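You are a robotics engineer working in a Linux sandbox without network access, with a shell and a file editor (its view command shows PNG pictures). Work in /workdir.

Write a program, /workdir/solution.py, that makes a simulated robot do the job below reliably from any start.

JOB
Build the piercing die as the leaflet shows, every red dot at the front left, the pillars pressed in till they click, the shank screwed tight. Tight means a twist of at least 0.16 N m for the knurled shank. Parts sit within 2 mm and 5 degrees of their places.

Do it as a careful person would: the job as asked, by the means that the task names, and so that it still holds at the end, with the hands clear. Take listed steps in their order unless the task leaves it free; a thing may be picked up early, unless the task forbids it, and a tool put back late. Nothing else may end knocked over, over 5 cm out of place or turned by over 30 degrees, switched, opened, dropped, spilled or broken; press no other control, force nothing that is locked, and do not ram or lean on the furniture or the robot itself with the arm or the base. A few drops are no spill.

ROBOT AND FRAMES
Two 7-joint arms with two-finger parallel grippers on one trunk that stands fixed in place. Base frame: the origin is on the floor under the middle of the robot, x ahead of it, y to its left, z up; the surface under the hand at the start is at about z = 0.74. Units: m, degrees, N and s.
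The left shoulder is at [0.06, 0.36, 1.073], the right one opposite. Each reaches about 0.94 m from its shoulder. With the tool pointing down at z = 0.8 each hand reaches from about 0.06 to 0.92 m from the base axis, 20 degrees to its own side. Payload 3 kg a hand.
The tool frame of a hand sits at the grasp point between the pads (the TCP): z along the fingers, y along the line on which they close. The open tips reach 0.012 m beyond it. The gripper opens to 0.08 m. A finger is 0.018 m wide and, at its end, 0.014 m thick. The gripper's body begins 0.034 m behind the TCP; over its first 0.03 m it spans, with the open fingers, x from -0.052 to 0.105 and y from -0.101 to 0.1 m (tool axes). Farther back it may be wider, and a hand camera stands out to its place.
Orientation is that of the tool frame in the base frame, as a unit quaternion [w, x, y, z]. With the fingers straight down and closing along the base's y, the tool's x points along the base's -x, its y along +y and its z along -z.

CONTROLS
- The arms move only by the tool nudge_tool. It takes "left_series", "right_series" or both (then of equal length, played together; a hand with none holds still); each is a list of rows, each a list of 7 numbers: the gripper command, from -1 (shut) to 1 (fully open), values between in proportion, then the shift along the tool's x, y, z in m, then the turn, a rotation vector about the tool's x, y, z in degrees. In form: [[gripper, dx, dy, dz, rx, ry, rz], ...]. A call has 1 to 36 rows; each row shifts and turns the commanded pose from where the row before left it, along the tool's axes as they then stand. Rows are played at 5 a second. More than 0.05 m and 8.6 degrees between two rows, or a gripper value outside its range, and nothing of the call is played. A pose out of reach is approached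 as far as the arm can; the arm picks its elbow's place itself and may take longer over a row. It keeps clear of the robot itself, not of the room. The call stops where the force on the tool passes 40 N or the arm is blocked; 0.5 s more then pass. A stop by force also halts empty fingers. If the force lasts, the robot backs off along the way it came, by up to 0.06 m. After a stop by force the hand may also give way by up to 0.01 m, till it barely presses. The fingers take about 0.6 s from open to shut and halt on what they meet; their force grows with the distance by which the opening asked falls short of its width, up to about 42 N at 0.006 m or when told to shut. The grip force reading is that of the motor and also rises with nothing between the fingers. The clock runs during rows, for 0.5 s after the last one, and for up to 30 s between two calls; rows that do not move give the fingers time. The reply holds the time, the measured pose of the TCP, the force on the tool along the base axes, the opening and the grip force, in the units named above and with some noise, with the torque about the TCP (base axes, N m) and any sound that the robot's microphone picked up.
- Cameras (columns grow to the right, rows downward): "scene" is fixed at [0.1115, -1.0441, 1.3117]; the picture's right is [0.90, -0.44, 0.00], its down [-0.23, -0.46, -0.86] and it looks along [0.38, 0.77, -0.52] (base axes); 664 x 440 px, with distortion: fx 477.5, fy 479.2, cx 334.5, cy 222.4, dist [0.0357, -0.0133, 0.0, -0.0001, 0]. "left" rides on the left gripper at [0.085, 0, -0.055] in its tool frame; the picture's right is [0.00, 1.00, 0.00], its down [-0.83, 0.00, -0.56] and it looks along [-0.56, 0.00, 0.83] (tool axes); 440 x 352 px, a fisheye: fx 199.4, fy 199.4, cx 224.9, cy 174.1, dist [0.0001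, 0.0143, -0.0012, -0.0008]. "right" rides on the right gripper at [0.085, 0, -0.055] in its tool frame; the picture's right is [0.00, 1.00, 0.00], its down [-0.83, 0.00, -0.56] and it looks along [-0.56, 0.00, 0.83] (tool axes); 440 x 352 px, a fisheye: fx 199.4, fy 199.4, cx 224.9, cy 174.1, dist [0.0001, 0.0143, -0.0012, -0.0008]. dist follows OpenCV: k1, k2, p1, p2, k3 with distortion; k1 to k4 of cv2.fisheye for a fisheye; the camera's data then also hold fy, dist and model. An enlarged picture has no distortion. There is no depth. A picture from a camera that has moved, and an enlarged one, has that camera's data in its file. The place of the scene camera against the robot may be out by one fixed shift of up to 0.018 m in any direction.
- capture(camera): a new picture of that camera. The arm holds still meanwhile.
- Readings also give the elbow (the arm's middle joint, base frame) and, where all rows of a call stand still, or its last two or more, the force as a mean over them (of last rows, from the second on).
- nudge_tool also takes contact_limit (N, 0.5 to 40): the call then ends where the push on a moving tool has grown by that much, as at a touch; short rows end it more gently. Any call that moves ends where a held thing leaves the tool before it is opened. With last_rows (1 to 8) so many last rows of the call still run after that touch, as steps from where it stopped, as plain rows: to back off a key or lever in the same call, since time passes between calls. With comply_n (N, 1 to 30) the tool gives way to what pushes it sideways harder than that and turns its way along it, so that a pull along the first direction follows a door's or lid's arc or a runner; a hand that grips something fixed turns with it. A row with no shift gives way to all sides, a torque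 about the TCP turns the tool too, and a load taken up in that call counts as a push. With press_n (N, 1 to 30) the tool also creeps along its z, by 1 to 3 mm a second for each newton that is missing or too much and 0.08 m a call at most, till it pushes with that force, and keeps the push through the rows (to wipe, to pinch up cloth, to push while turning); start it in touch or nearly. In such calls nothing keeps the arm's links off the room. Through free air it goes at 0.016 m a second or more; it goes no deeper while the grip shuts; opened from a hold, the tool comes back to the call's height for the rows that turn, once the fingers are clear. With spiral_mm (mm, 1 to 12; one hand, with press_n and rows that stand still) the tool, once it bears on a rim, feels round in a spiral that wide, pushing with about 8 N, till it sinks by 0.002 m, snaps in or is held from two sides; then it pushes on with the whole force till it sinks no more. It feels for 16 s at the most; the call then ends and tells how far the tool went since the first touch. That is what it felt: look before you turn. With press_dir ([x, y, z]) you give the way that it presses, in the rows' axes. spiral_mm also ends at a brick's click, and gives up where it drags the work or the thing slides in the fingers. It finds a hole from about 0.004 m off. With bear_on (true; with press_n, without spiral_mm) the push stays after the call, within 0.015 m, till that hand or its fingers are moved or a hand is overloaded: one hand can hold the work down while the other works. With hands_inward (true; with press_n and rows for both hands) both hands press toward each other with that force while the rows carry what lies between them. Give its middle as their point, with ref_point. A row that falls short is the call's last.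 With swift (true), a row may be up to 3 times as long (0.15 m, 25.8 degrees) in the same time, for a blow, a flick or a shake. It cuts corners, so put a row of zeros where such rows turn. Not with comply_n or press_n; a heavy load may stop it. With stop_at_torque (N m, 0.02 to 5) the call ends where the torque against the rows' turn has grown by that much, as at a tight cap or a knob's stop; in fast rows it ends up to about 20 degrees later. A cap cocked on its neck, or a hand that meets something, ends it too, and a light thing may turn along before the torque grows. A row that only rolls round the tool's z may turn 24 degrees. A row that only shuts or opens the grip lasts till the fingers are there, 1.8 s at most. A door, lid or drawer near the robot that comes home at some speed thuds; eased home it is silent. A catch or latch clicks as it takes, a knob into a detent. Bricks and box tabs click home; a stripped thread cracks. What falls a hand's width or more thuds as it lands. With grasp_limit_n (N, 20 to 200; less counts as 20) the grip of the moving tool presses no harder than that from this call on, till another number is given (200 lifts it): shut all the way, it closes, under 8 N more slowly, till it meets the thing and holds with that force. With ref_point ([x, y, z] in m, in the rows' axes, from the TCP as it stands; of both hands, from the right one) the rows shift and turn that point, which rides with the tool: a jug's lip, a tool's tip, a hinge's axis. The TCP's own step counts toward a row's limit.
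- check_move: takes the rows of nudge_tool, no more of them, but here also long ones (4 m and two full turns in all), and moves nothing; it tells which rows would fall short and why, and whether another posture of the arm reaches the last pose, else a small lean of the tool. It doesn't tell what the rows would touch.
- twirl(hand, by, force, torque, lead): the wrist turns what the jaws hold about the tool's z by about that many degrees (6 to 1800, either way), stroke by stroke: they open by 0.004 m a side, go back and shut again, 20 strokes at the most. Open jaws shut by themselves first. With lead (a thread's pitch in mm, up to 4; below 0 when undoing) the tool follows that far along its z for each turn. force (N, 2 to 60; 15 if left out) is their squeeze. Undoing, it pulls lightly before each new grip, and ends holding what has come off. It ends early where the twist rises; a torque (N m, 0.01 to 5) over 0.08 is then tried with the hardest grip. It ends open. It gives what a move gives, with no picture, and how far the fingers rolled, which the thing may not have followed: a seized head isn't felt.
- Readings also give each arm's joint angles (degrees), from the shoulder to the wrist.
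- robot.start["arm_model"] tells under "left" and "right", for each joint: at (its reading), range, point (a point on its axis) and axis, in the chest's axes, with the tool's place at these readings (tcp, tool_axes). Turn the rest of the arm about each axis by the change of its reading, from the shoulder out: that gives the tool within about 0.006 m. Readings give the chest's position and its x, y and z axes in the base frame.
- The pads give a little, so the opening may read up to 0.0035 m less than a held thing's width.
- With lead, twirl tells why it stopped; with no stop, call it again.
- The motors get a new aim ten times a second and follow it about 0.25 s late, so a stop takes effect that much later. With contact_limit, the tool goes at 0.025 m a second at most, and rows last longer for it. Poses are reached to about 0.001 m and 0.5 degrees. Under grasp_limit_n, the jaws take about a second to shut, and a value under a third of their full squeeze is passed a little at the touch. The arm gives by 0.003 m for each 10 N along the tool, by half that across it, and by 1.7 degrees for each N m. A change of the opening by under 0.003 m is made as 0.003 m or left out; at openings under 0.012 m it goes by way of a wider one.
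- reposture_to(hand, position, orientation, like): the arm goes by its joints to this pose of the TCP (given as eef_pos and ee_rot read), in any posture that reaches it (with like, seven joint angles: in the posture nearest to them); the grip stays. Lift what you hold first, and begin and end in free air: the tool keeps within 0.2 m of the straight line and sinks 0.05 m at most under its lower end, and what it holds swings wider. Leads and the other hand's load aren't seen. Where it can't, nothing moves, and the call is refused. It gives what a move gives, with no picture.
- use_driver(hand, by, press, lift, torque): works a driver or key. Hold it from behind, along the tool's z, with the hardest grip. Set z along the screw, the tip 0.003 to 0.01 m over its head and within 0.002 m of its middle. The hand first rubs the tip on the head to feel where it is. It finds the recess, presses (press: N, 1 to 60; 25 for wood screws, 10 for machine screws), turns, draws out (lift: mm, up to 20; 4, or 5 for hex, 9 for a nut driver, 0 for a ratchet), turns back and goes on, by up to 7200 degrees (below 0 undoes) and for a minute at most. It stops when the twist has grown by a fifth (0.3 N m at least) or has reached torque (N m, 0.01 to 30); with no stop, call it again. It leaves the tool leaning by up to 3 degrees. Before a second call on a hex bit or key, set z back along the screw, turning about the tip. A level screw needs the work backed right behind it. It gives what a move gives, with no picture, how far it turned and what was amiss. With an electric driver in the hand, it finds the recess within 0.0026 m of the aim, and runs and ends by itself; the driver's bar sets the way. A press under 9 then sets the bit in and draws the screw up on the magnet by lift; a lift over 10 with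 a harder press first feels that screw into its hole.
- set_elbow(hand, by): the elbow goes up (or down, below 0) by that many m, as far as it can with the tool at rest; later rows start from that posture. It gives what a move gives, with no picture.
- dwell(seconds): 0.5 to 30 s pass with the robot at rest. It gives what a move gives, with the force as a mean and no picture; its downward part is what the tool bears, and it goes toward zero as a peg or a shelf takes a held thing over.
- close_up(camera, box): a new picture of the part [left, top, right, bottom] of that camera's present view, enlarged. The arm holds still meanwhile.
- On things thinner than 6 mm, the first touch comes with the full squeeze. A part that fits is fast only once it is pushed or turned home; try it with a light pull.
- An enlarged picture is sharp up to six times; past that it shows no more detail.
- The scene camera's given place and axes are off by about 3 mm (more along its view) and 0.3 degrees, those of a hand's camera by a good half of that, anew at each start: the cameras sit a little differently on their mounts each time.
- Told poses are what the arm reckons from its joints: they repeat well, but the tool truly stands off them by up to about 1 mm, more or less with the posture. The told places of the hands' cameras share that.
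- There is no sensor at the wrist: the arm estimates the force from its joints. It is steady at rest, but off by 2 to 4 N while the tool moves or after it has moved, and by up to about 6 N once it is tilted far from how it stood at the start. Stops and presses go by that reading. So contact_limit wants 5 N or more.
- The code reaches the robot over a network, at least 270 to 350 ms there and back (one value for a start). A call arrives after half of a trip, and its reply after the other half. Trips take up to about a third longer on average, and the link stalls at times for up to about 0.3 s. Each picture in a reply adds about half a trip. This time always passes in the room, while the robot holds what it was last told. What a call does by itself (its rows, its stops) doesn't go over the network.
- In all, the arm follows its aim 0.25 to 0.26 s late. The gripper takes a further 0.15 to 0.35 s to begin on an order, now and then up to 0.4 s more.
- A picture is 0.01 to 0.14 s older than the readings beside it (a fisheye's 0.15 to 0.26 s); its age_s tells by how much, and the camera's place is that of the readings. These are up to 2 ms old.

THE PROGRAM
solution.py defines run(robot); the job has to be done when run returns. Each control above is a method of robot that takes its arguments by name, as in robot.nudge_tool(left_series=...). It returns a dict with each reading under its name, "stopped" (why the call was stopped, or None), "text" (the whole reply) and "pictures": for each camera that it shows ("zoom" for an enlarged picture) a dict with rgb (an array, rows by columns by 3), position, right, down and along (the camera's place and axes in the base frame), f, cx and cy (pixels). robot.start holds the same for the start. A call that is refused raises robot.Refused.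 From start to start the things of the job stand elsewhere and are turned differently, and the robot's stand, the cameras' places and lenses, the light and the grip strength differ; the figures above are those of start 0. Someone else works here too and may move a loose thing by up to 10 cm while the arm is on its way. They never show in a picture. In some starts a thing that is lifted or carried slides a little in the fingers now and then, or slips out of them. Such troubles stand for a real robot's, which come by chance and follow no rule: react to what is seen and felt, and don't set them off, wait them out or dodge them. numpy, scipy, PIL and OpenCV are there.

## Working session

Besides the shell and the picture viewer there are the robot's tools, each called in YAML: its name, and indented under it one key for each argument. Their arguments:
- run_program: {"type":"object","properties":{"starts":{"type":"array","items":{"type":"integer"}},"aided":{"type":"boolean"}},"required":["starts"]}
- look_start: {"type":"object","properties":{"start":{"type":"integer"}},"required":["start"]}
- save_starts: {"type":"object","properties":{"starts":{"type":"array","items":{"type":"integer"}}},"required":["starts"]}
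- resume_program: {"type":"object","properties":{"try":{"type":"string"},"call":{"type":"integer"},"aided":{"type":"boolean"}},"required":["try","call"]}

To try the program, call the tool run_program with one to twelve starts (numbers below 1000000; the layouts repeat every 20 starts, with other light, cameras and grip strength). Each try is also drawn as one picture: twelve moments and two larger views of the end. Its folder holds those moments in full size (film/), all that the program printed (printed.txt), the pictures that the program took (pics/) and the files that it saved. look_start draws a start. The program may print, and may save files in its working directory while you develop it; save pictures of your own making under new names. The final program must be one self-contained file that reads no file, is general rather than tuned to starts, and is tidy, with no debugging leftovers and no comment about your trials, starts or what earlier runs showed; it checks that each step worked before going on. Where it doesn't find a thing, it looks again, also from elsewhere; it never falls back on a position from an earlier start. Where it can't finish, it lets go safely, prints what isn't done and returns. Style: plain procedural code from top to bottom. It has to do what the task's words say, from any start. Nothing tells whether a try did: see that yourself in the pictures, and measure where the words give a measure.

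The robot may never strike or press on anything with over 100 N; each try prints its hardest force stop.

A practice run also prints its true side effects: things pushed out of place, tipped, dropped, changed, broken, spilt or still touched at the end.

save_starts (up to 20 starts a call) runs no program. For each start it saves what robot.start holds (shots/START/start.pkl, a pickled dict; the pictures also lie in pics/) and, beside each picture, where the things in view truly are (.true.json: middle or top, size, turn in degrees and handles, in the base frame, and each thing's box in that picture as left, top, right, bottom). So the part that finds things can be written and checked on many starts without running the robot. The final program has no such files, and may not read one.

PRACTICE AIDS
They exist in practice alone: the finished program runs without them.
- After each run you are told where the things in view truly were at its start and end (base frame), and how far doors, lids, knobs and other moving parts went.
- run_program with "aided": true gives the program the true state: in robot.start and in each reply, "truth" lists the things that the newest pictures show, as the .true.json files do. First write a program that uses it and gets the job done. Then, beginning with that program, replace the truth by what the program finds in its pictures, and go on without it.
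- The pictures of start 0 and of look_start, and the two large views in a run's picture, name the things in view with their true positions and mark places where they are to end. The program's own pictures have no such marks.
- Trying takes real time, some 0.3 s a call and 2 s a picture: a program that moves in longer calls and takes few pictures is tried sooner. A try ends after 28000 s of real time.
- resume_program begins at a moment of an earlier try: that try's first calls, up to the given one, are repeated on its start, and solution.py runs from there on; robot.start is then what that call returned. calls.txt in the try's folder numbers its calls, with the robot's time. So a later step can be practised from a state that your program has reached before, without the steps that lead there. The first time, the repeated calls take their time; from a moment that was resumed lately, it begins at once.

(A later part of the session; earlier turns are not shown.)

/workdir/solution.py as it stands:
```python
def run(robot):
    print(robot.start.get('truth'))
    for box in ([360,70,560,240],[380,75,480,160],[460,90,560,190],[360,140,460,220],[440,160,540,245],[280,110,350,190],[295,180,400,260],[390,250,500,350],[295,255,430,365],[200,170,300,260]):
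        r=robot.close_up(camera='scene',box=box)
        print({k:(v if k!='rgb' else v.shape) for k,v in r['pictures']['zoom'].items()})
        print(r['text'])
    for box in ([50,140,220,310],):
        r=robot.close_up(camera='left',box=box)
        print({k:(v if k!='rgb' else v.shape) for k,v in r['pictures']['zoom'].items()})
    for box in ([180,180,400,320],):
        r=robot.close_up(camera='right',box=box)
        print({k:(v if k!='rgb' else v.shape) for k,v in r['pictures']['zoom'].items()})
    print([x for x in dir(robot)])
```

View /tmp/a.png

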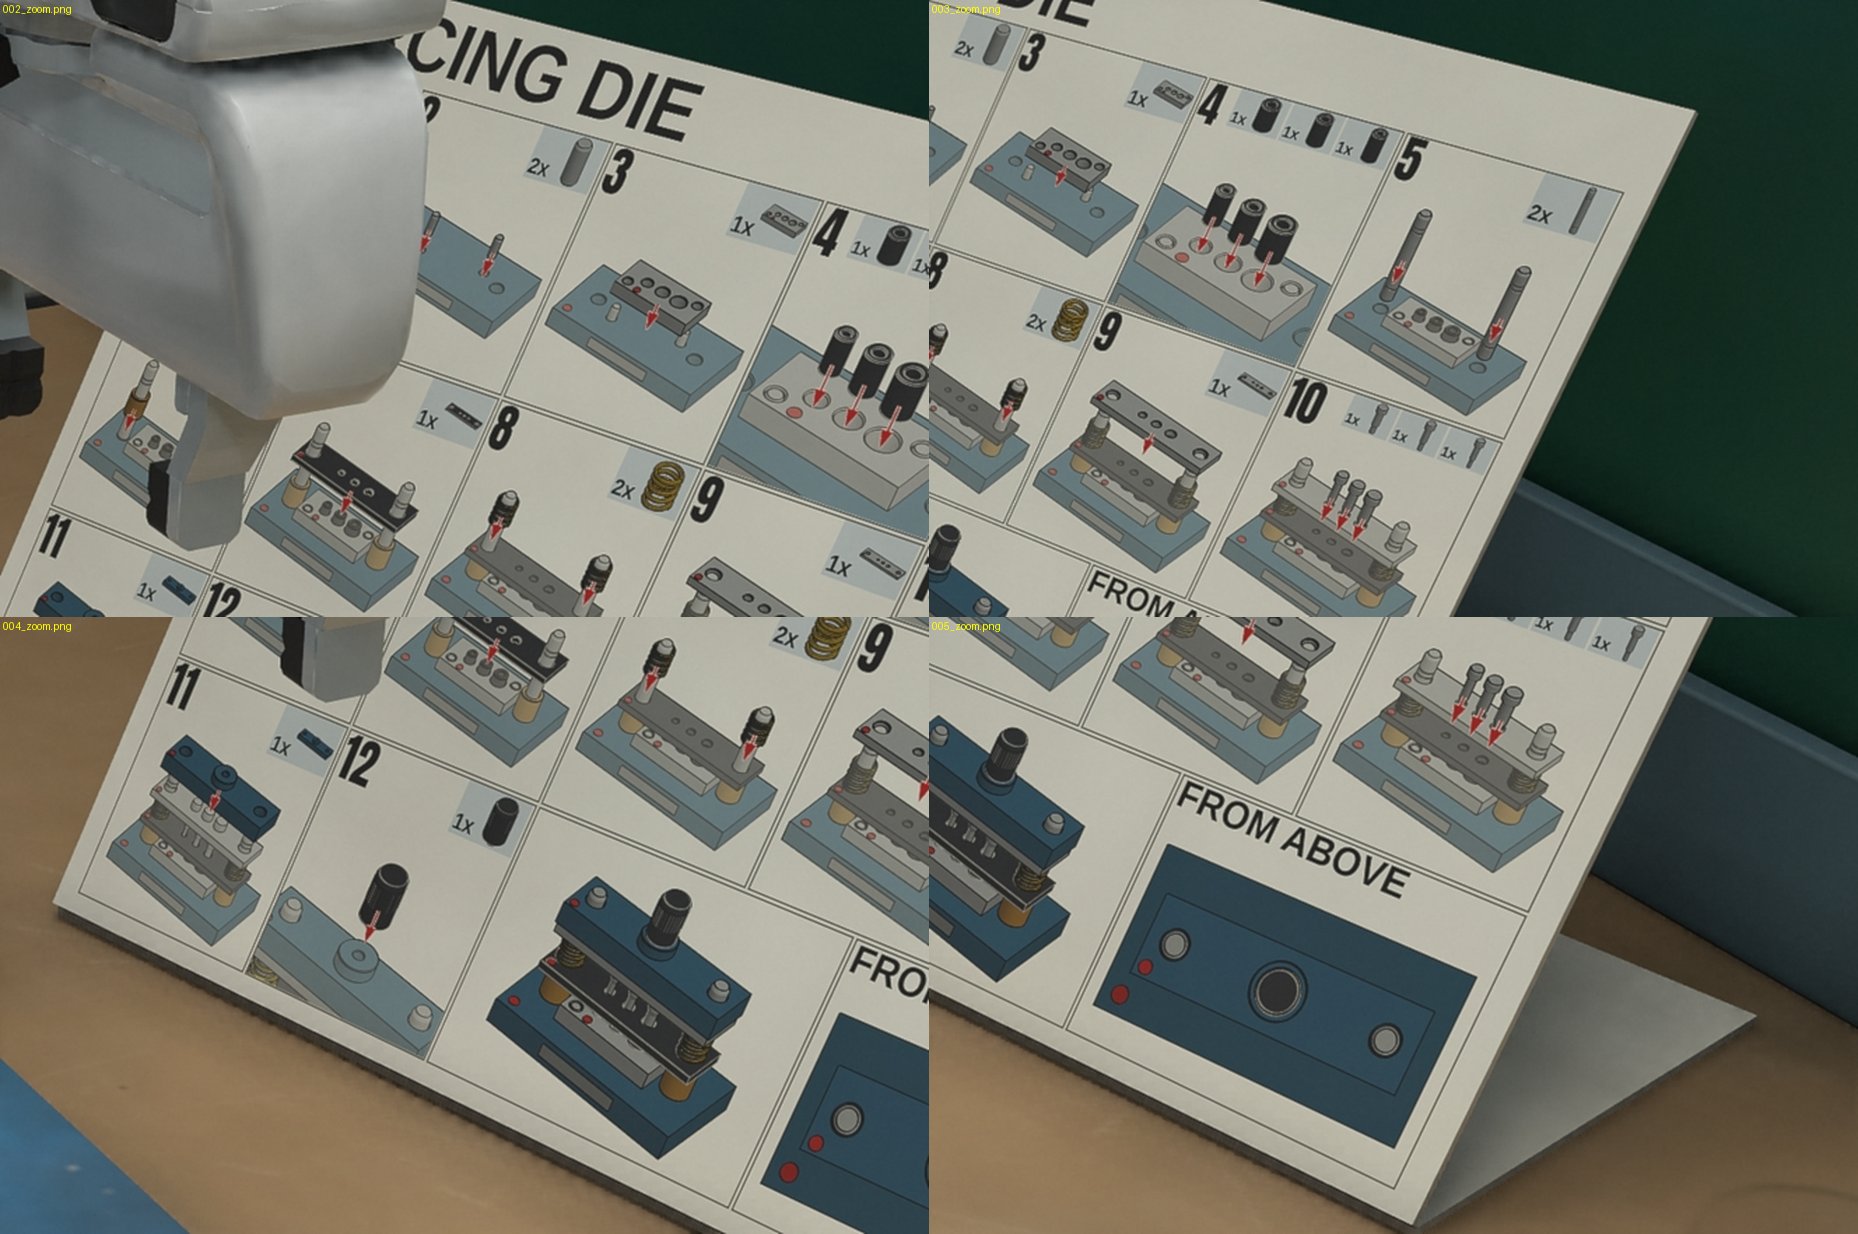

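View /tmp/b.png

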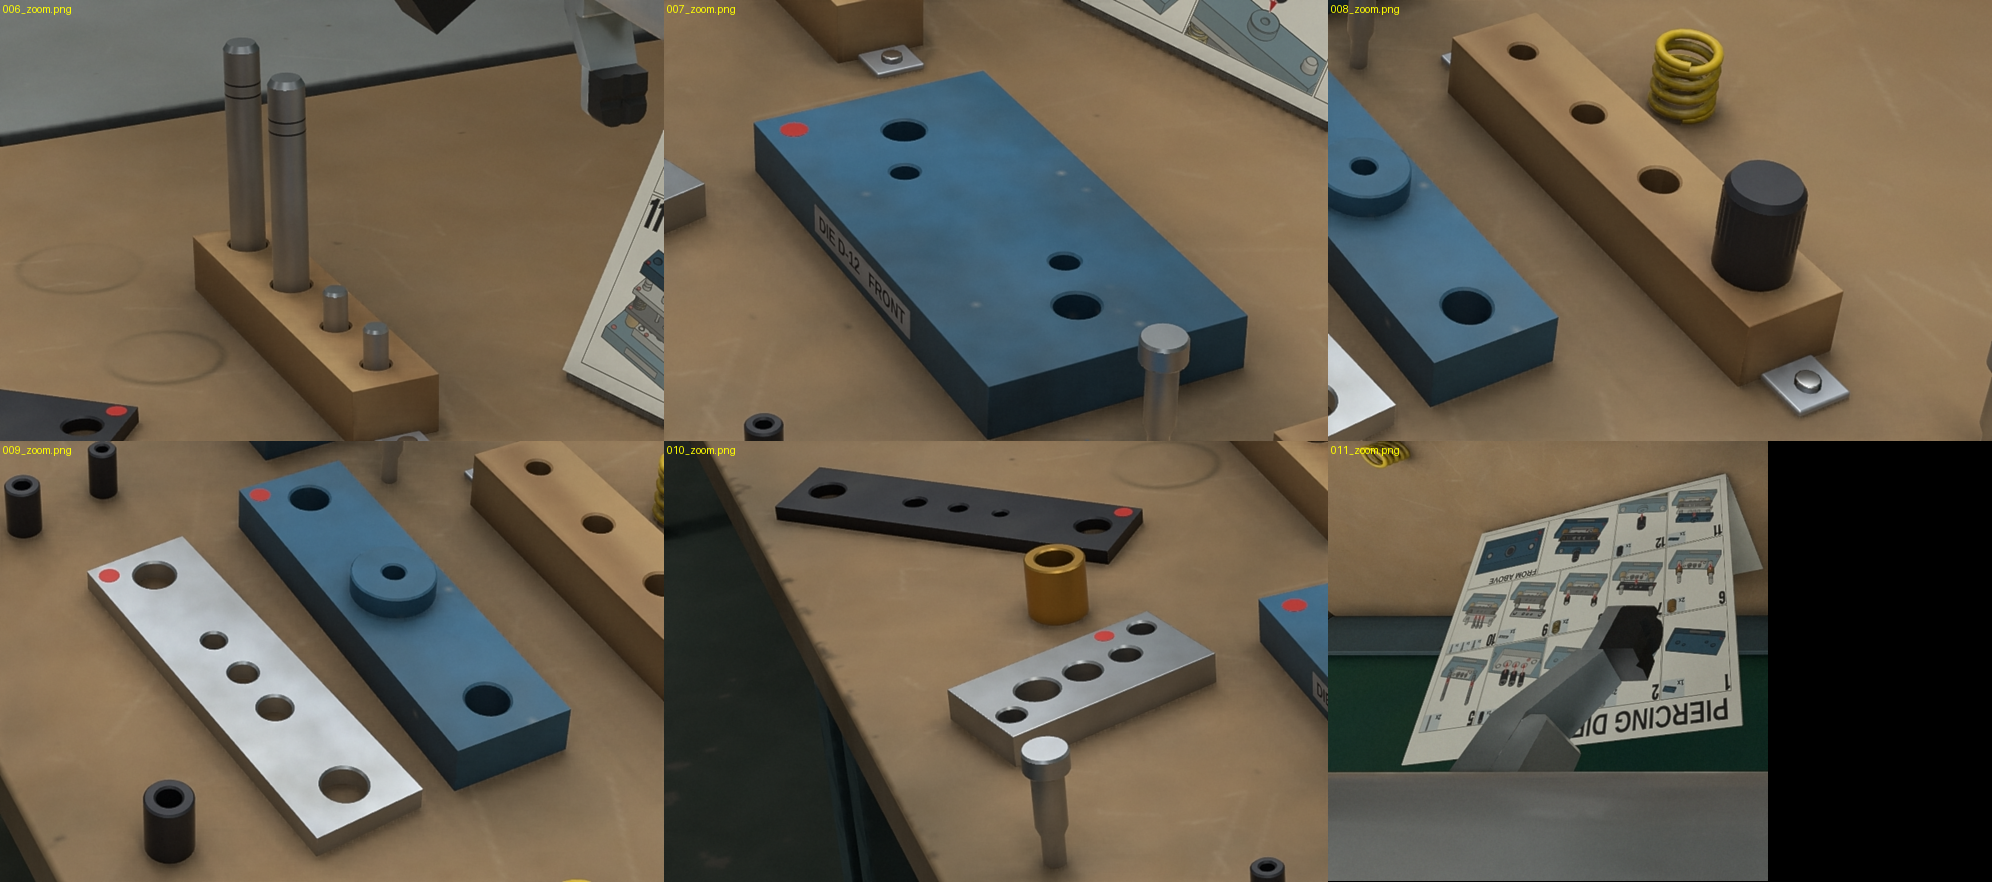

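```bash
cd /workdir; python3 - <<'E'
import json,pickle,numpy as np,collections
import glob
al=collections.defaultdict(list)
for i in range(20):
    d=pickle.load(open(f'shots/{i}/start.pkl','rb'))
    th={}
    for c in ('scene','left','right'):
        for t in json.load(open(f'shots/{i}/pics/000_{c}.true.json'))['things']:
            th[(t['name'],tuple(t['centre']))]=t
    print(i,len(th),d['left_eef_pos'],d['right_eef_pos'],d['left_ee_rot'],d['right_ee_rot'],d['pictures']['scene']['position'],d['pictures']['scene']['f'],d['pictures']['scene']['rgb'].shape,d['pictures']['left']['f'],d['pictures']['left']['rgb'].shape,d['chest position'])
    for t in th.values(): al[t['name']].append(t['centre']+[t['yaw']]+t['size']+t['foot_top_z'])
np.set_printoptions(suppress=True,linewidth=200)
for k,v in al.items():
    v=np.array(v);print(k,len(v));print('  ',v.min(0));print('  ',v.max(0))
print(np.array(al['dowel'])[:,:4])
E
```

```text
0 16 [0.5707, 0.0389, 1.0757] [0.5323, -0.3491, 0.9972] [-0.001, -0.001, 1.0, 0.0] [-0.001, -0.001, 1.0, 0.001] [ 0.1115 -1.0441  1.3117] 477.5 (440, 664, 3) 199.4 (352, 440, 3) [0.0001, 0.0001, 1.0729]
1 16 [0.4844, 0.2063, 1.0657] [0.5809, -0.2438, 1.0733] [0.0, 0.0, 1.0, 0.0] [0.0, -0.001, 1.0, 0.0] [-0.1001 -0.9372  1.3449] 582.8 (440, 664, 3) 199.4 (352, 440, 3) [-0.0001, -0.0, 1.0732]
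2 16 [0.5478, 0.1607, 1.0019] [0.5779, -0.2198, 1.0912] [0.0, -0.001, 1.0, 0.0] [0.0, 0.0, 1.0, 0.0] [0.1507 0.7881 1.162 ] 502.3 (440, 664, 3) 199.4 (352, 440, 3) [-0.0, 0.0001, 1.0732]
3 16 [0.6181, 0.1795, 1.023] [0.5733, -0.3267, 0.9835] [0.001, 0.001, 1.0, 0.0] [0.001, 0.001, 1.0, 0.0] [0.1433 0.629  1.2512] 499.6 (440, 664, 3) 199.4 (352, 440, 3) [-0.0002, -0.0001, 1.0731]
4 16 [0.5282, 0.3058, 1.0312] [0.5814, -0.1993, 0.982] [0.001, -0.003, 1.0, -0.002] [0.0, 0.0, 1.0, 0.0] [0.3491 0.7535 1.1705] 582.8 (440, 664, 3) 199.4 (352, 440, 3) [0.0, 0.0, 1.0729]
5 16 [0.5113, 0.1776, 1.0324] [0.4471, -0.2763, 1.0878] [0.0, 0.001, 1.0, 0.0] [0.0, 0.0, 1.0, -0.001] [ 0.1442 -1.4286  1.4085] 582.8 (440, 664, 3) 199.4 (352, 440, 3) [-0.0, -0.0001, 1.0729]
6 16 [0.6346, 0.141, 1.0351] [0.5056, -0.3154, 1.0781] [0.0, 0.0, 1.0, 0.0] [0.0, -0.001, 1.0, 0.0] [ 0.1769 -1.2172  1.167 ] 546.2 (440, 664, 3) 199.4 (352, 440, 3) [0.0, 0.0001, 1.0731]
7 16 [0.5928, 0.3483, 1.0648] [0.5466, -0.1616, 1.0471] [-0.001, -0.001, 1.0, 0.0] [0.001, 0.001, 1.0, 0.0] [ 0.1355 -1.0244  1.2893] 467.0 (440, 664, 3) 199.4 (352, 440, 3) [-0.0, -0.0, 1.073]
8 16 [0.6329, 0.2639, 1.0119] [0.5153, -0.2213, 1.044] [0.0, 0.001, 1.0, -0.001] [0.0, 0.0, 1.0, 0.0] [0.2458 0.9066 1.0617] 582.8 (440, 664, 3) 199.4 (352, 440, 3) [0.0001, -0.0001, 1.073]
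9 16 [0.6264, 0.1612, 1.0886] [0.4266, -0.326, 1.0563] [0.001, -0.002, 1.0, -0.001] [0.0, -0.001, 1.0, 0.0] [ 0.1226 -1.1368  1.3052] 532.2 (440, 664, 3) 199.4 (352, 440, 3) [-0.0001, 0.0001, 1.0728]
10 16 [0.6022, 0.1863, 1.0311] [0.5382, -0.2038, 1.0192] [0.0, -0.001, 1.0, 0.0] [0.0, -0.002, 1.0, 0.0] [0.1476 0.5285 1.135 ] 582.8 (440, 664, 3) 199.4 (352, 440, 3) [-0.0001, -0.0001, 1.073]
11 16 [0.4279, 0.3257, 1.0159] [0.4785, -0.0806, 1.0548] [0.0, -0.001, 1.0, 0.0] [0.0, 0.0, 1.0, 0.0] [ 0.3044 -0.9977  1.2036] 488.0 (440, 664, 3) 199.4 (352, 440, 3) [0.0002, -0.0001, 1.0729]
12 16 [0.5007, 0.2198, 0.9996] [0.5041, -0.223, 1.0147] [0.0, 0.0, 1.0, 0.0] [-0.001, 0.0, 1.0, 0.0] [ 0.2266 -1.0613  1.2947] 558.7 (440, 664, 3) 199.4 (352, 440, 3) [0.0001, 0.0, 1.073]
13 16 [0.5886, 0.1879, 0.997] [0.5908, -0.3337, 1.0719] [0.0, -0.001, 1.0, 0.0] [0.0, -0.001, 1.0, 0.0] [ 0.0481 -1.1334  1.1367] 549.4 (440, 664, 3) 199.4 (352, 440, 3) [-0.0001, 0.0, 1.0729]
14 16 [0.5415, 0.1977, 1.0701] [0.5268, -0.1811, 1.0521] [0.0, 0.0, 1.0, 0.0] [0.0, 0.0, 1.0, 0.0] [0.1877 0.6476 1.2129] 482.1 (440, 664, 3) 199.4 (352, 440, 3) [0.0001, 0.0001, 1.0731]
15 16 [0.5706, 0.3695, 1.082] [0.5535, -0.1961, 1.0438] [-0.001, -0.001, 1.0, 0.0] [0.0, -0.001, 1.0, 0.0] [ 0.3111 -1.4375  1.1247] 582.8 (440, 664, 3) 199.4 (352, 440, 3) [-0.0002, 0.0001, 1.073]
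16 16 [0.5349, 0.3146, 1.0319] [0.4063, -0.0587, 1.0876] [0.0, 0.0, 1.0, 0.0] [0.0, -0.001, 1.0, -0.001] [0.2495 0.8539 1.1984] 521.2 (440, 664, 3) 199.4 (352, 440, 3) [0.0, 0.0001, 1.0731]
17 16 [0.5725, 0.3709, 1.0727] [0.6334, -0.1725, 1.0205] [0.0, 0.0, 1.0, 0.0] [0.0, 0.0, 1.0, 0.0] [0.0431 0.7738 1.1319] 582.8 (440, 664, 3) 199.4 (352, 440, 3) [-0.0, 0.0001, 1.0731]
18 16 [0.645, 0.2294, 1.0785] [0.4861, -0.2218, 1.0226] [-0.001, -0.001, 1.0, 0.0] [0.0, 0.0, 1.0, 0.0] [ 0.1676 -1.1171  1.178 ] 517.2 (440, 664, 3) 199.4 (352, 440, 3) [-0.0, 0.0001, 1.0729]
19 16 [0.6017, 0.1068, 0.986] [0.3958, -0.3437, 1.0577] [0.0, 0.0, 1.0, 0.0] [-0.001, -0.001, 1.0, 0.0] [-0.019  -1.1194  1.2903] 582.8 (440, 664, 3) 199.4 (352, 440, 3) [-0.0002, -0.0, 1.0732]
dowel 40
   [  0.515  -0.083   0.775 -90.      0.012   0.012   0.028   0.761   0.789]
   [  0.715   0.163   0.775 -90.      0.012   0.012   0.028   0.761   0.789]
stop collar 40
   [   0.33    -0.267    0.755 -176.       0.03     0.03     0.03     0.74     0.77 ]
   [  0.847   0.343   0.755 174.      0.03    0.03    0.03    0.74    0.77 ]
pillar spring 40
   [   0.262   -0.791    0.756 -176.       0.03     0.03     0.032    0.74     0.772]
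   [  0.808  -0.214   0.756 177.      0.03    0.03    0.032   0.74    0.772]
small die button 20
   [   0.314   -0.377    0.753 -139.       0.014    0.014    0.026    0.74     0.766]
   [  0.79    0.109   0.753 175.      0.014   0.014   0.026   0.74    0.766]
small punch 20
   [   0.271   -0.749    0.768 -172.       0.016    0.016    0.056    0.74     0.796]
   [  0.833  -0.062   0.768 174.      0.016   0.016   0.056   0.74    0.796]
medium die button 20
   [   0.263   -0.582    0.753 -173.       0.017    0.017    0.026    0.74     0.766]
   [  0.763  -0.022   0.753 163.      0.017   0.017   0.026   0.74    0.766]
medium punch 20
   [   0.416   -0.783    0.768 -177.       0.018    0.018    0.056    0.74     0.796]
   [  0.736  -0.052   0.768 172.      0.018   0.018   0.056   0.74    0.796]
large die button 20
   [   0.277   -0.561    0.753 -177.       0.02     0.02     0.026    0.74     0.766]
   [  0.794   0.038   0.753 176.      0.02    0.02    0.026   0.74    0.766]
large punch 20
   [   0.263   -0.754    0.768 -153.       0.02     0.02     0.056    0.74     0.796]
   [  0.787  -0.018   0.768 174.      0.02    0.02    0.056   0.74    0.796]
die block 20
   [   0.313   -0.204    0.748 -164.       0.112    0.054    0.016    0.74     0.756]
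   [  0.801   0.401   0.748 166.      0.112   0.054   0.016   0.74    0.756]
stripper plate 20
   [   0.357   -0.096    0.744 -176.       0.188    0.05     0.008    0.74     0.748]
   [  0.669   0.328   0.744 157.      0.188   0.05    0.008   0.74    0.748]
punch plate 20
   [   0.305   -0.816    0.745 -103.       0.188    0.05     0.01     0.74     0.75 ]
   [  0.681  -0.228   0.745 171.      0.188   0.05    0.01    0.74    0.75 ]
upper die shoe 20
   [   0.407   -0.631    0.756 -104.       0.192    0.054    0.033    0.74     0.773]
   [ 0.798 -0.328  0.756 98.     0.192  0.054  0.033  0.74   0.773]
[[  0.565   0.013   0.775 -90.   ]
 [  0.565  -0.033   0.775 -90.   ]
 [  0.615   0.063   0.775 -90.   ]
 [  0.615   0.017   0.775 -90.   ]
 [  0.615   0.063   0.775 -90.   ]
 [  0.615   0.017   0.775 -90.   ]
 [  0.665  -0.037   0.775 -90.   ]
 [  0.665  -0.083   0.775 -90.   ]
 [  0.665   0.113   0.775 -90.   ]
 [  0.665   0.067   0.775 -90.   ]
 [  0.715   0.013   0.775 -90.   ]
 [  0.715  -0.033   0.775 -90.   ]
 [  0.565  -0.037   0.775 -90.   ]
 [  0.565  -0.083   0.775 -90.   ]
 [  0.715   0.063   0.775 -90.   ]
 [  0.715   0.017   0.775 -90.   ]
 [  0.515   0.163   0.775 -90.   ]
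 [  0.515   0.117   0.775 -90.   ]
 [  0.515   0.013   0.775 -90.   ]
 [  0.515  -0.033   0.775 -90.   ]
 [  0.665   0.013   0.775 -90.   ]
 [  0.665  -0.033   0.775 -90.   ]
 [  0.565   0.113   0.775 -90.   ]
 [  0.565   0.067   0.775 -90.   ]
 [  0.715   0.063   0.775 -90.   ]
 [  0.715   0.017   0.775 -90.   ]
 [  0.565  -0.037   0.775 -90.   ]
 [  0.565  -0.083   0.775 -90.   ]
 [  0.665   0.113   0.775 -90.   ]
 [  0.665   0.067   0.775 -90.   ]
 [  0.615   0.113   0.775 -90.   ]
 [  0.615   0.067   0.775 -90.   ]
 [  0.565   0.163   0.775 -90.   ]
 [  0.565   0.117   0.775 -90.   ]
 [  0.615   0.163   0.775 -90.   ]
 [  0.615   0.117   0.775 -90.   ]
 [  0.615   0.013   0.775 -90.   ]
 [  0.615  -0.033   0.775 -90.   ]
 [  0.515   0.013   0.775 -90.   ]
 [  0.515  -0.033   0.775 -90.   ]]
```

View /tmp/sc6.png

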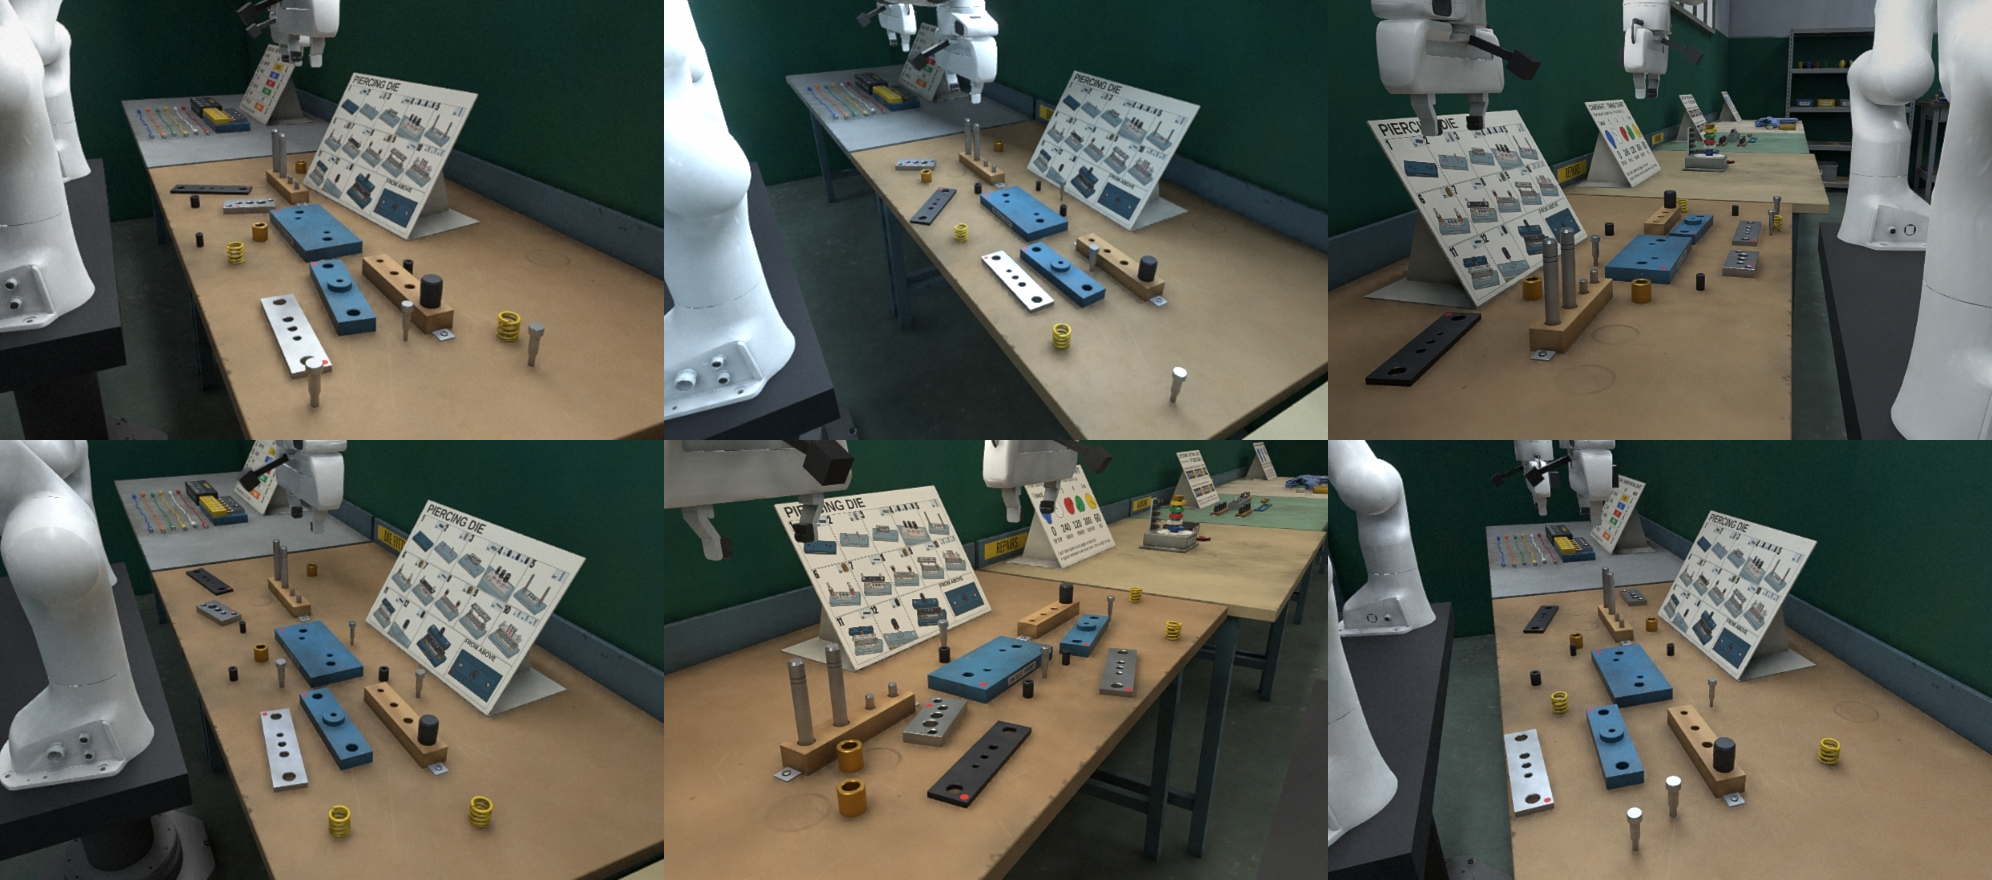

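View /tmp/sc12.png

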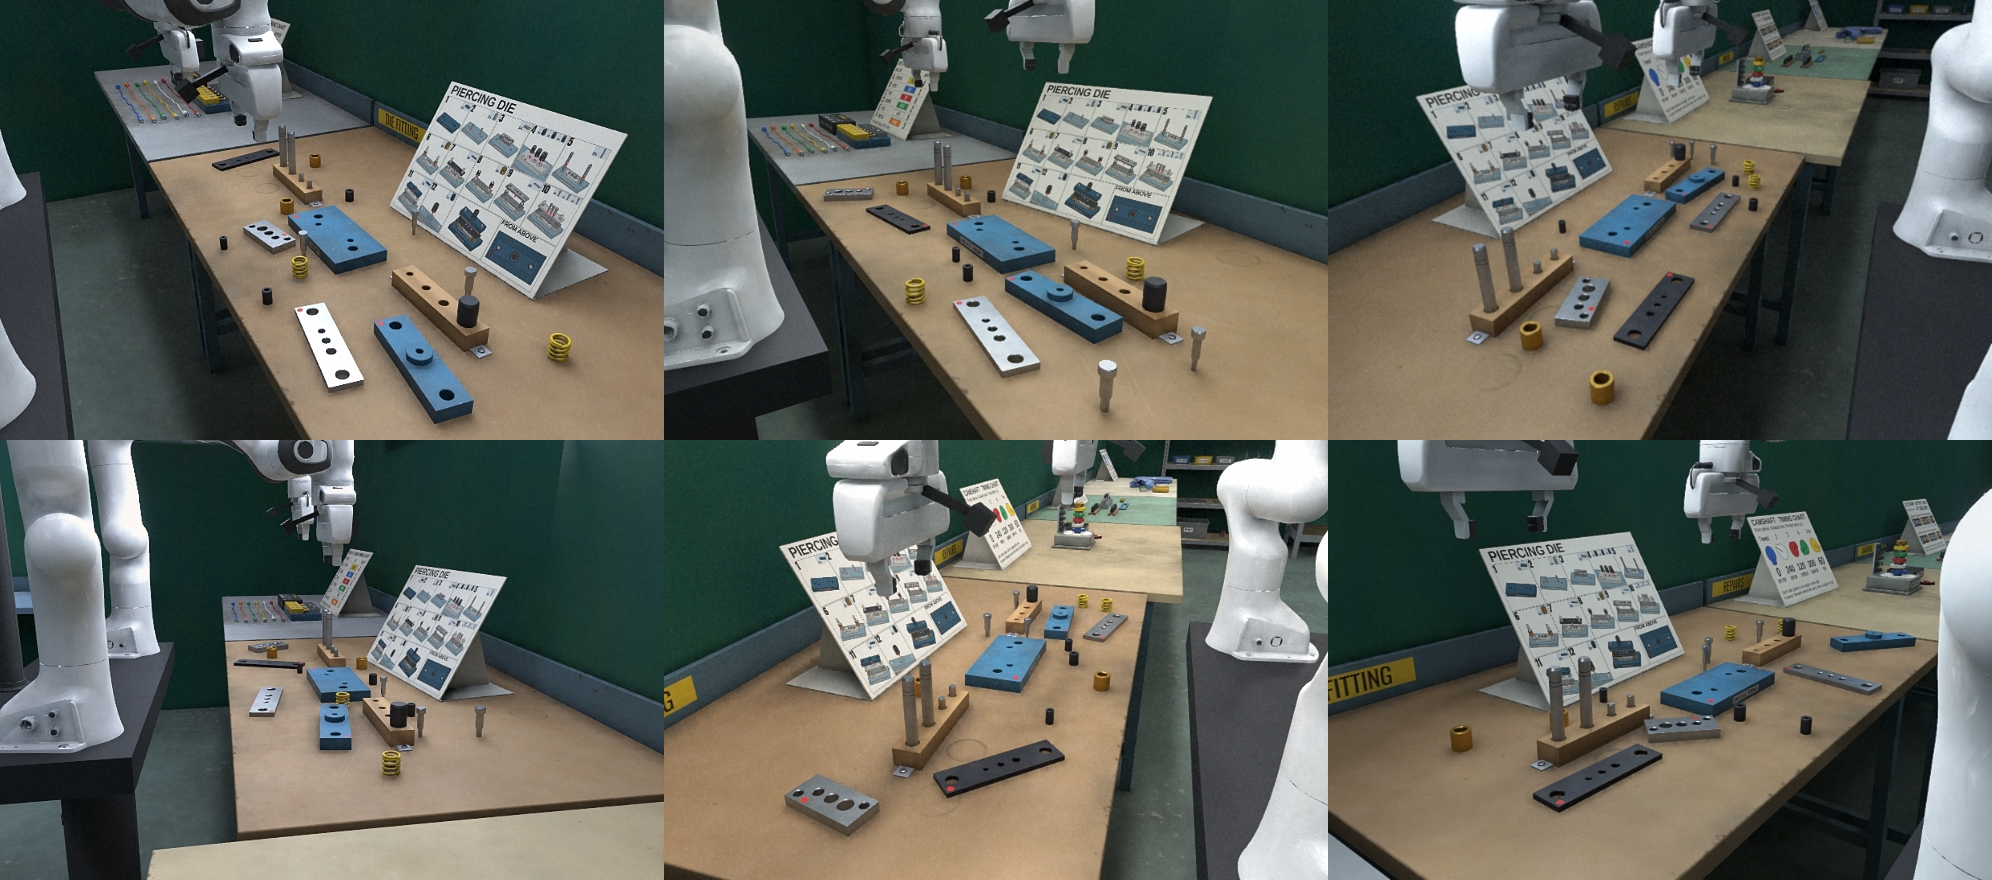

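```bash
cd /workdir; mkdir -p dev; cat > dev/data.py <<'E'
import json,pickle,numpy as np
def start(i): return pickle.load(open(f'/workdir/shots/{i}/start.pkl','rb'))
def truth(i):
    th={}
    for c in ('scene','left','right'):
        for t in json.load(open(f'/workdir/shots/{i}/pics/000_{c}.true.json'))['things']:
            th[(t['name'],tuple(t['centre']))]=t
    return list(th.values())
def origin(i):
    d=[t['centre'] for t in truth(i) if t['name']=='dowel']
    d.sort(key=lambda c:c[1]); return np.array([d[1][0]-0.015,d[1][1]-0.013])
E
python3 - <<'E'
import sys; sys.path.insert(0,'dev')
from data import *
import cv2
# rectify scene pictures on the plane z=0.765 in bench frame, draw truth
tiles=[]
for i in range(20):
    o=origin(i); im=np.full((300,500,3),255,np.uint8); s=380
    def px(x,y): return (int(200-(y-o[1])*s),int(150-(x-o[0])*s))
    for t in truth(i):
        c=t['centre'];a=np.radians(t['yaw']);L,W=t['size'][:2]
        col={'dowel':(120,120,120),'stop collar':(0,120,255),'pillar spring':(0,200,200),'upper die shoe':(200,100,0),'stripper plate':(0,0,0)}.get(t['name'],(0,0,0) if 'button' in t['name'] else (255,0,255) if t['name'].endswith('punch') else (130,130,130))
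        if L>0.05:
            u=np.array([np.cos(a),np.sin(a)]);v=np.array([-u[1],u[0]])
            P=[px(*(c[:2]+i1*u*L/2+i2*v*W/2)) for i1,i2 in((1,1),(1,-1),(-1,-1),(-1,1))]
            cv2.polylines(im,[np.array(P)],True,col,1); cv2.circle(im,px(*(c[:2]-u*L*.45-v*W*.3)),2,(0,0,255),-1)
        else: cv2.circle(im,px(*c[:2]),int(L/2*s),col,-1)
    for y in(0.36,-0.36): cv2.circle(im,px(0.06,y),int(0.79*s),(0,180,0),1)
    cv2.rectangle(im,px(o[0]-0.075,o[1]-0.11),px(o[0]+0.035,o[1]-0.33),(200,100,0),1)
    cv2.putText(im,f'{i} {o.round(2)}',(2,12),0,0.45,(0,0,0)); cv2.rectangle(im,(0,0),(499,299),(200,200,200))
    tiles.append(im)
cv2.imwrite('/tmp/a.png',np.vstack([np.hstack(tiles[k:k+4]) for k in range(0,20,4)]))
E
```

```text
(no output)
```

View /tmp/a.png

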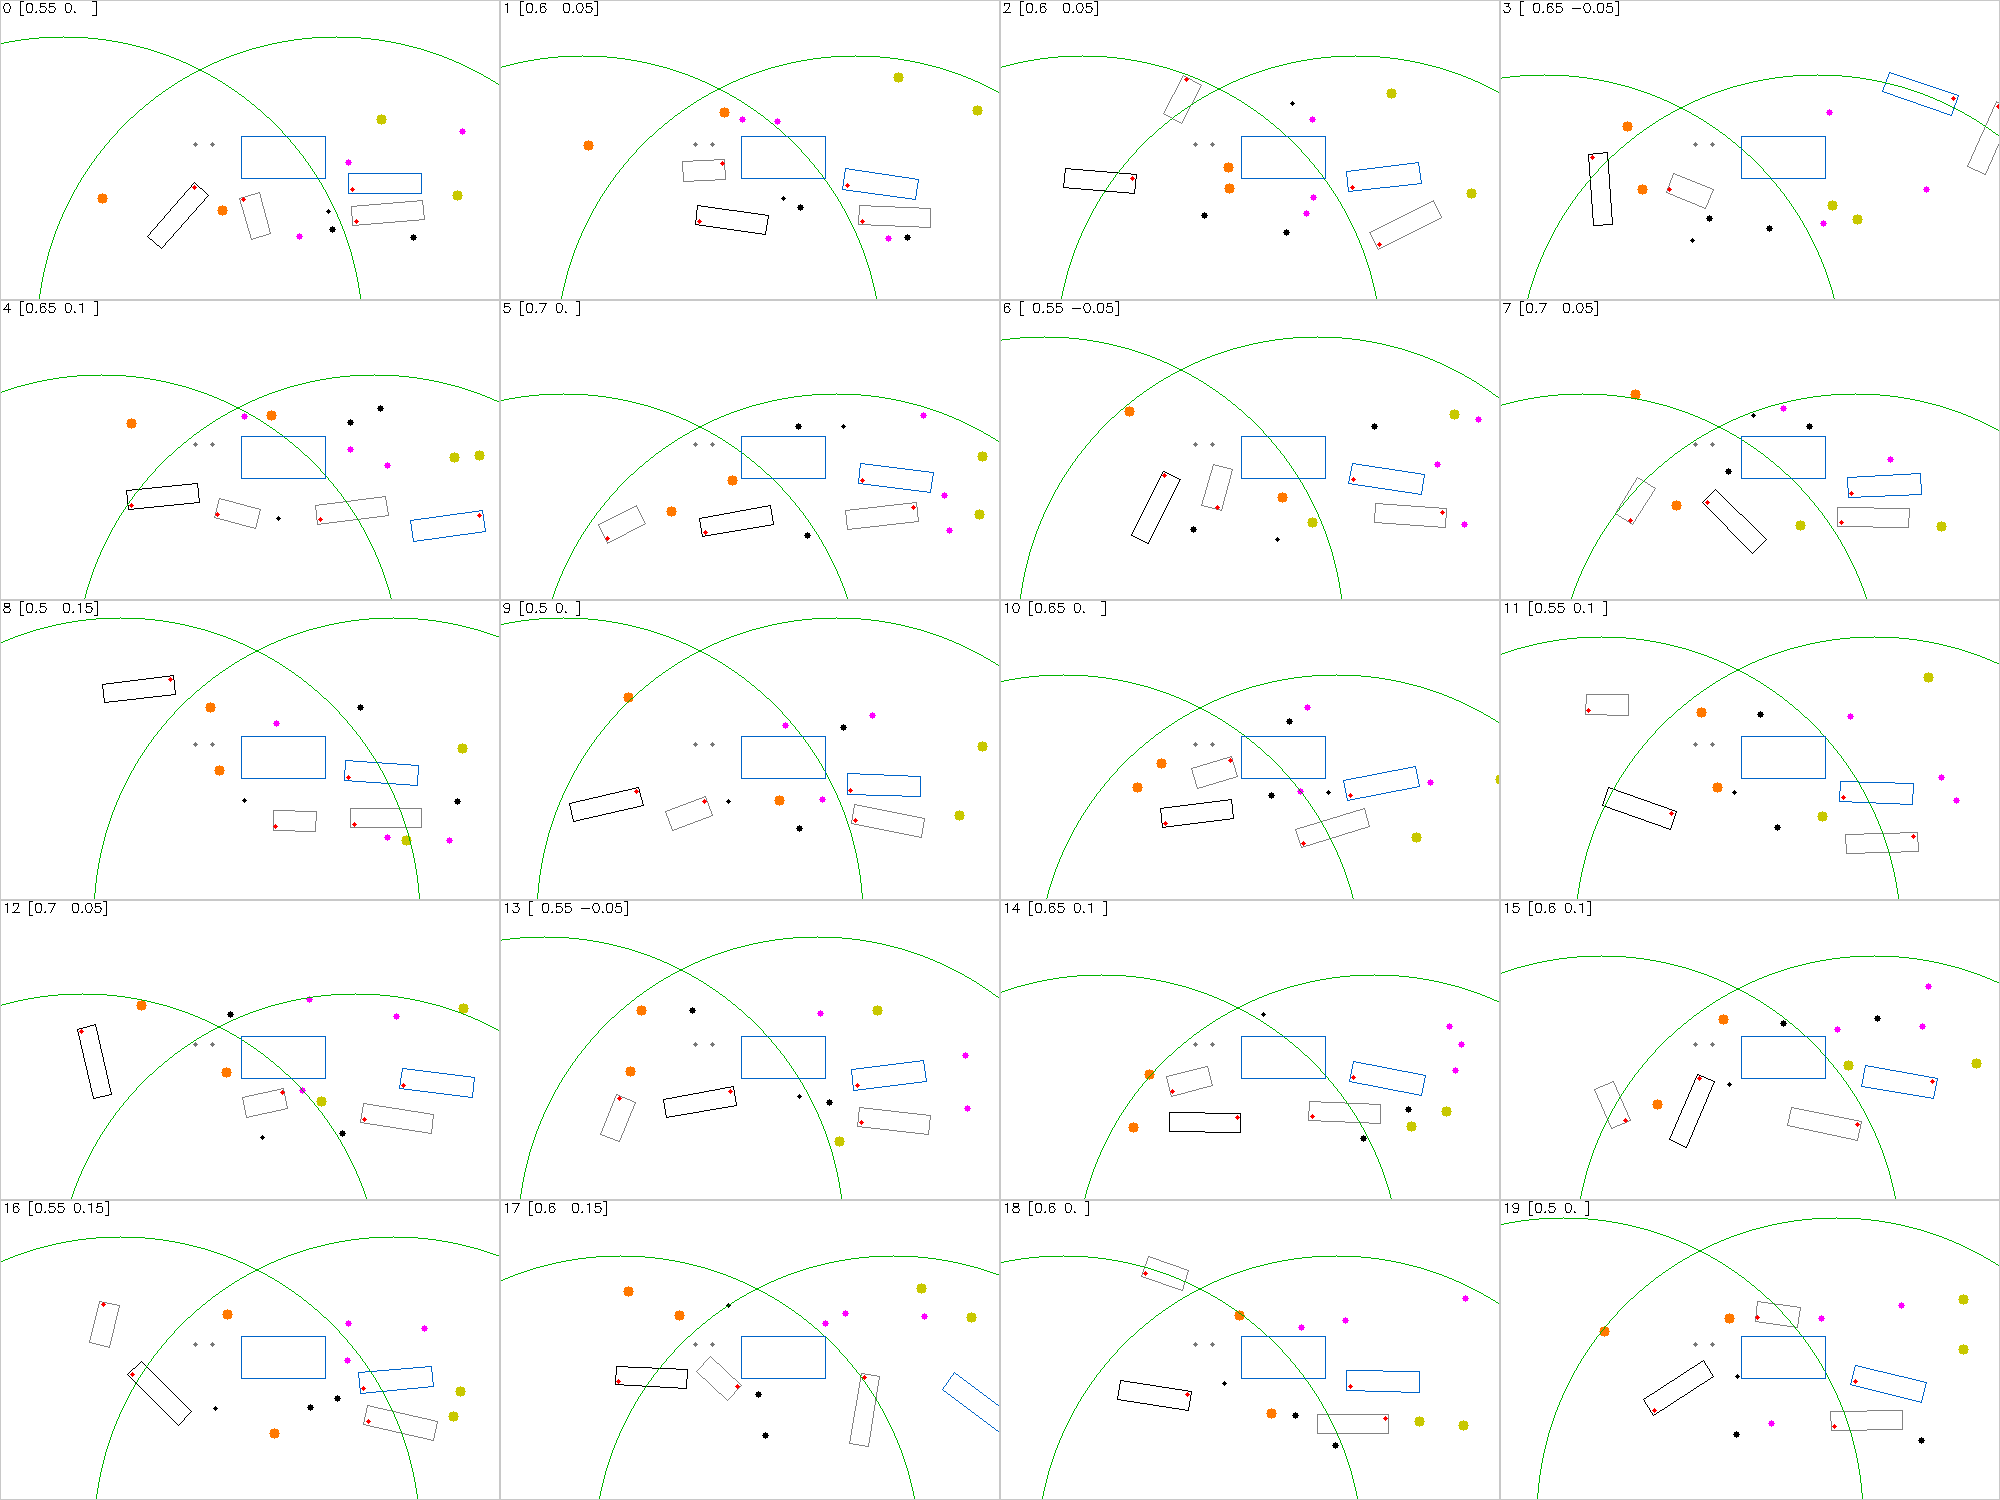

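```bash
cd /workdir; cat > dev/lib0.py <<'E'
import time, pickle
import numpy as np, cv2
from scipy.spatial.transform import Rotation as Rot
np.set_printoptions(suppress=True,precision=4,linewidth=200)
S={}
def quat2R(q): return Rot.from_quat([q[1],q[2],q[3],q[0]]).as_matrix()
def R2quat(R):
    q=Rot.from_matrix(R).as_quat(); return [float(q[3]),float(q[0]),float(q[1]),float(q[2])]
DOWN=np.diag([-1.,1,-1])
def Rz(a): return Rot.from_euler('z',a,degrees=True).as_matrix()
def Ry(a): return Rot.from_euler('y',a,degrees=True).as_matrix()
def Rx(a): return Rot.from_euler('x',a,degrees=True).as_matrix()
def ori(yaw,pitch=0,roll=0): return Rz(yaw)@DOWN@Ry(pitch)@Rx(roll)
def note(r):
    S['last']=r
    for k,v in r.items():
        if k not in('pictures','text'): S[k]=v
    return r
def pose(h): return np.array(S[h+'_eef_pos'],float),quat2R(S[h+'_ee_rot'])
def rows_to(p0,R0,p1,R1,g,step=0.045,turn=8.):
    rv=Rot.from_matrix(R0.T@R1).as_rotvec()
    n=int(max(1,np.ceil(np.linalg.norm(p1-p0)/step),np.ceil(np.degrees(np.linalg.norm(rv))/turn)))
    out=[];R=R0
    for i in range(n):
        d=R.T@(p1-p0)/n; out.append([g]+[float(x) for x in d]+[float(x) for x in np.degrees(rv)/n]); R=R@Rot.from_rotvec(rv/n).as_matrix()
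    return out
def go(robot,h,p,R=None,g=1,step=0.045,**kw):
    p0,R0=pose(h)
    if R is None:R=R0
    rows=rows_to(p0,R0,np.array(p,float),R,g,step)
    for k in range(0,len(rows),36):
        t=time.time(); r=note(robot.nudge_tool(**{h+'_series':rows[k:k+36]},**kw))
    p1,R1=pose(h)
    print('go',h,np.array(p),'err mm',(p1-p)*1000,'deg',np.degrees(Rot.from_matrix(R1@R.T).as_rotvec()),r['stopped'],'t',r['time'],'real %.1f'%(time.time()-t),list(r['pictures']),'F',r[h+'_force'],'w',r[h+'_width'])
    return r
def project(c,P):
    d=np.asarray(P,float)-c['position']; x=d@c['right'];y=d@c['down'];z=d@c['along']
    if c.get('model')=='fisheye':
        r=np.hypot(x,y)+1e-12; th=np.arctan2(r,z);k=c['dist']; td=th*(1+k[0]*th**2+k[1]*th**4+k[2]*th**6+k[3]*th**8); a=x/r*td;b=y/r*td
    else:
        a=x/z;b=y/z
        if c.get('model')=='radial':
            k=c['dist'];r2=a*a+b*b;s=1+k[0]*r2+k[1]*r2*r2+k[4]*r2**3
            a,b=a*s+2*k[2]*a*b+k[3]*(r2+2*a*a),b*s+k[2]*(r2+2*b*b)+2*k[3]*a*b
    return np.stack([c['f']*a+c['cx'],c.get('fy',c['f'])*b+c['cy']],-1)
LOG=[]
def keep(tag,r,cam):
    p=dict(r['pictures'][cam]); p['tag']=tag; p['state']={k:v for k,v in r.items() if k not in('pictures','text')}; LOG.append(p); return p
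def dump(): pickle.dump(LOG,open('log.pkl','wb'))
E
cat > dev/e1.py <<'E'
def run(robot):
    note(robot.start)
    sc=robot.start['pictures']['scene']
    r=go(robot,'right',[0.45,-0.5,0.95],ori(0))
    print(r['text']); print(r.keys())
    for k,p in r['pictures'].items(): print(k,{a:(b if a!='rgb' else b.shape) for a,b in p.items()})
    for box in ([185,134,265,214],[205,154,245,194],[215,164,235,184],[185,20,265,100],[100,20,350,120],[20,134,100,214],[0,0,440,352],[205.5,54.5,245.5,94.5]):
        t=time.time(); r=robot.close_up(camera='right',box=box); p=keep('box',r,'zoom')
        print(box,{a:(b if a!='rgb' else b.shape) for a,b in p.items() if a!='state'},r['text'],time.time()-t,list(r.keys()))
    for yaw in (0,-30,-60,-120,60,90):
        r=go(robot,'right',[0.40,-0.6,0.90],ori(yaw))
        p,R=pose('right'); u=project(sc,p+[0,0,0.06])
        r2=robot.close_up(camera='scene',box=[int(u[0]-130),int(u[1]-85),int(u[0]+130),int(u[1]+85)]); r2.update({k:v for k,v in r.items() if k not in r2}); keep('hand',r2,'zoom')
    t=time.time();r=note(robot.reposture_to(hand='right',position=[0.5,-0.3,0.98],orientation=R2quat(ori(0)))); print(r['text'],time.time()-t)
    t=time.time();r=robot.check_move(right_series=[[1,-0.3,0,0.2,0,0,0],[1,-0.05,0,0,0,0,0],[1,-0.02,0,0,0,0,0],[1,-0.02,0,0,0,0,0]]); print(r,time.time()-t)
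    t=time.time();r=robot.dwell(seconds=0.5); print(r['text'],time.time()-t)
    t=time.time();r=robot.capture(camera='right'); print(r['text'],time.time()-t)
    dump()
E
cat dev/lib0.py dev/e1.py > solution.py
```

```text
(no output)
```

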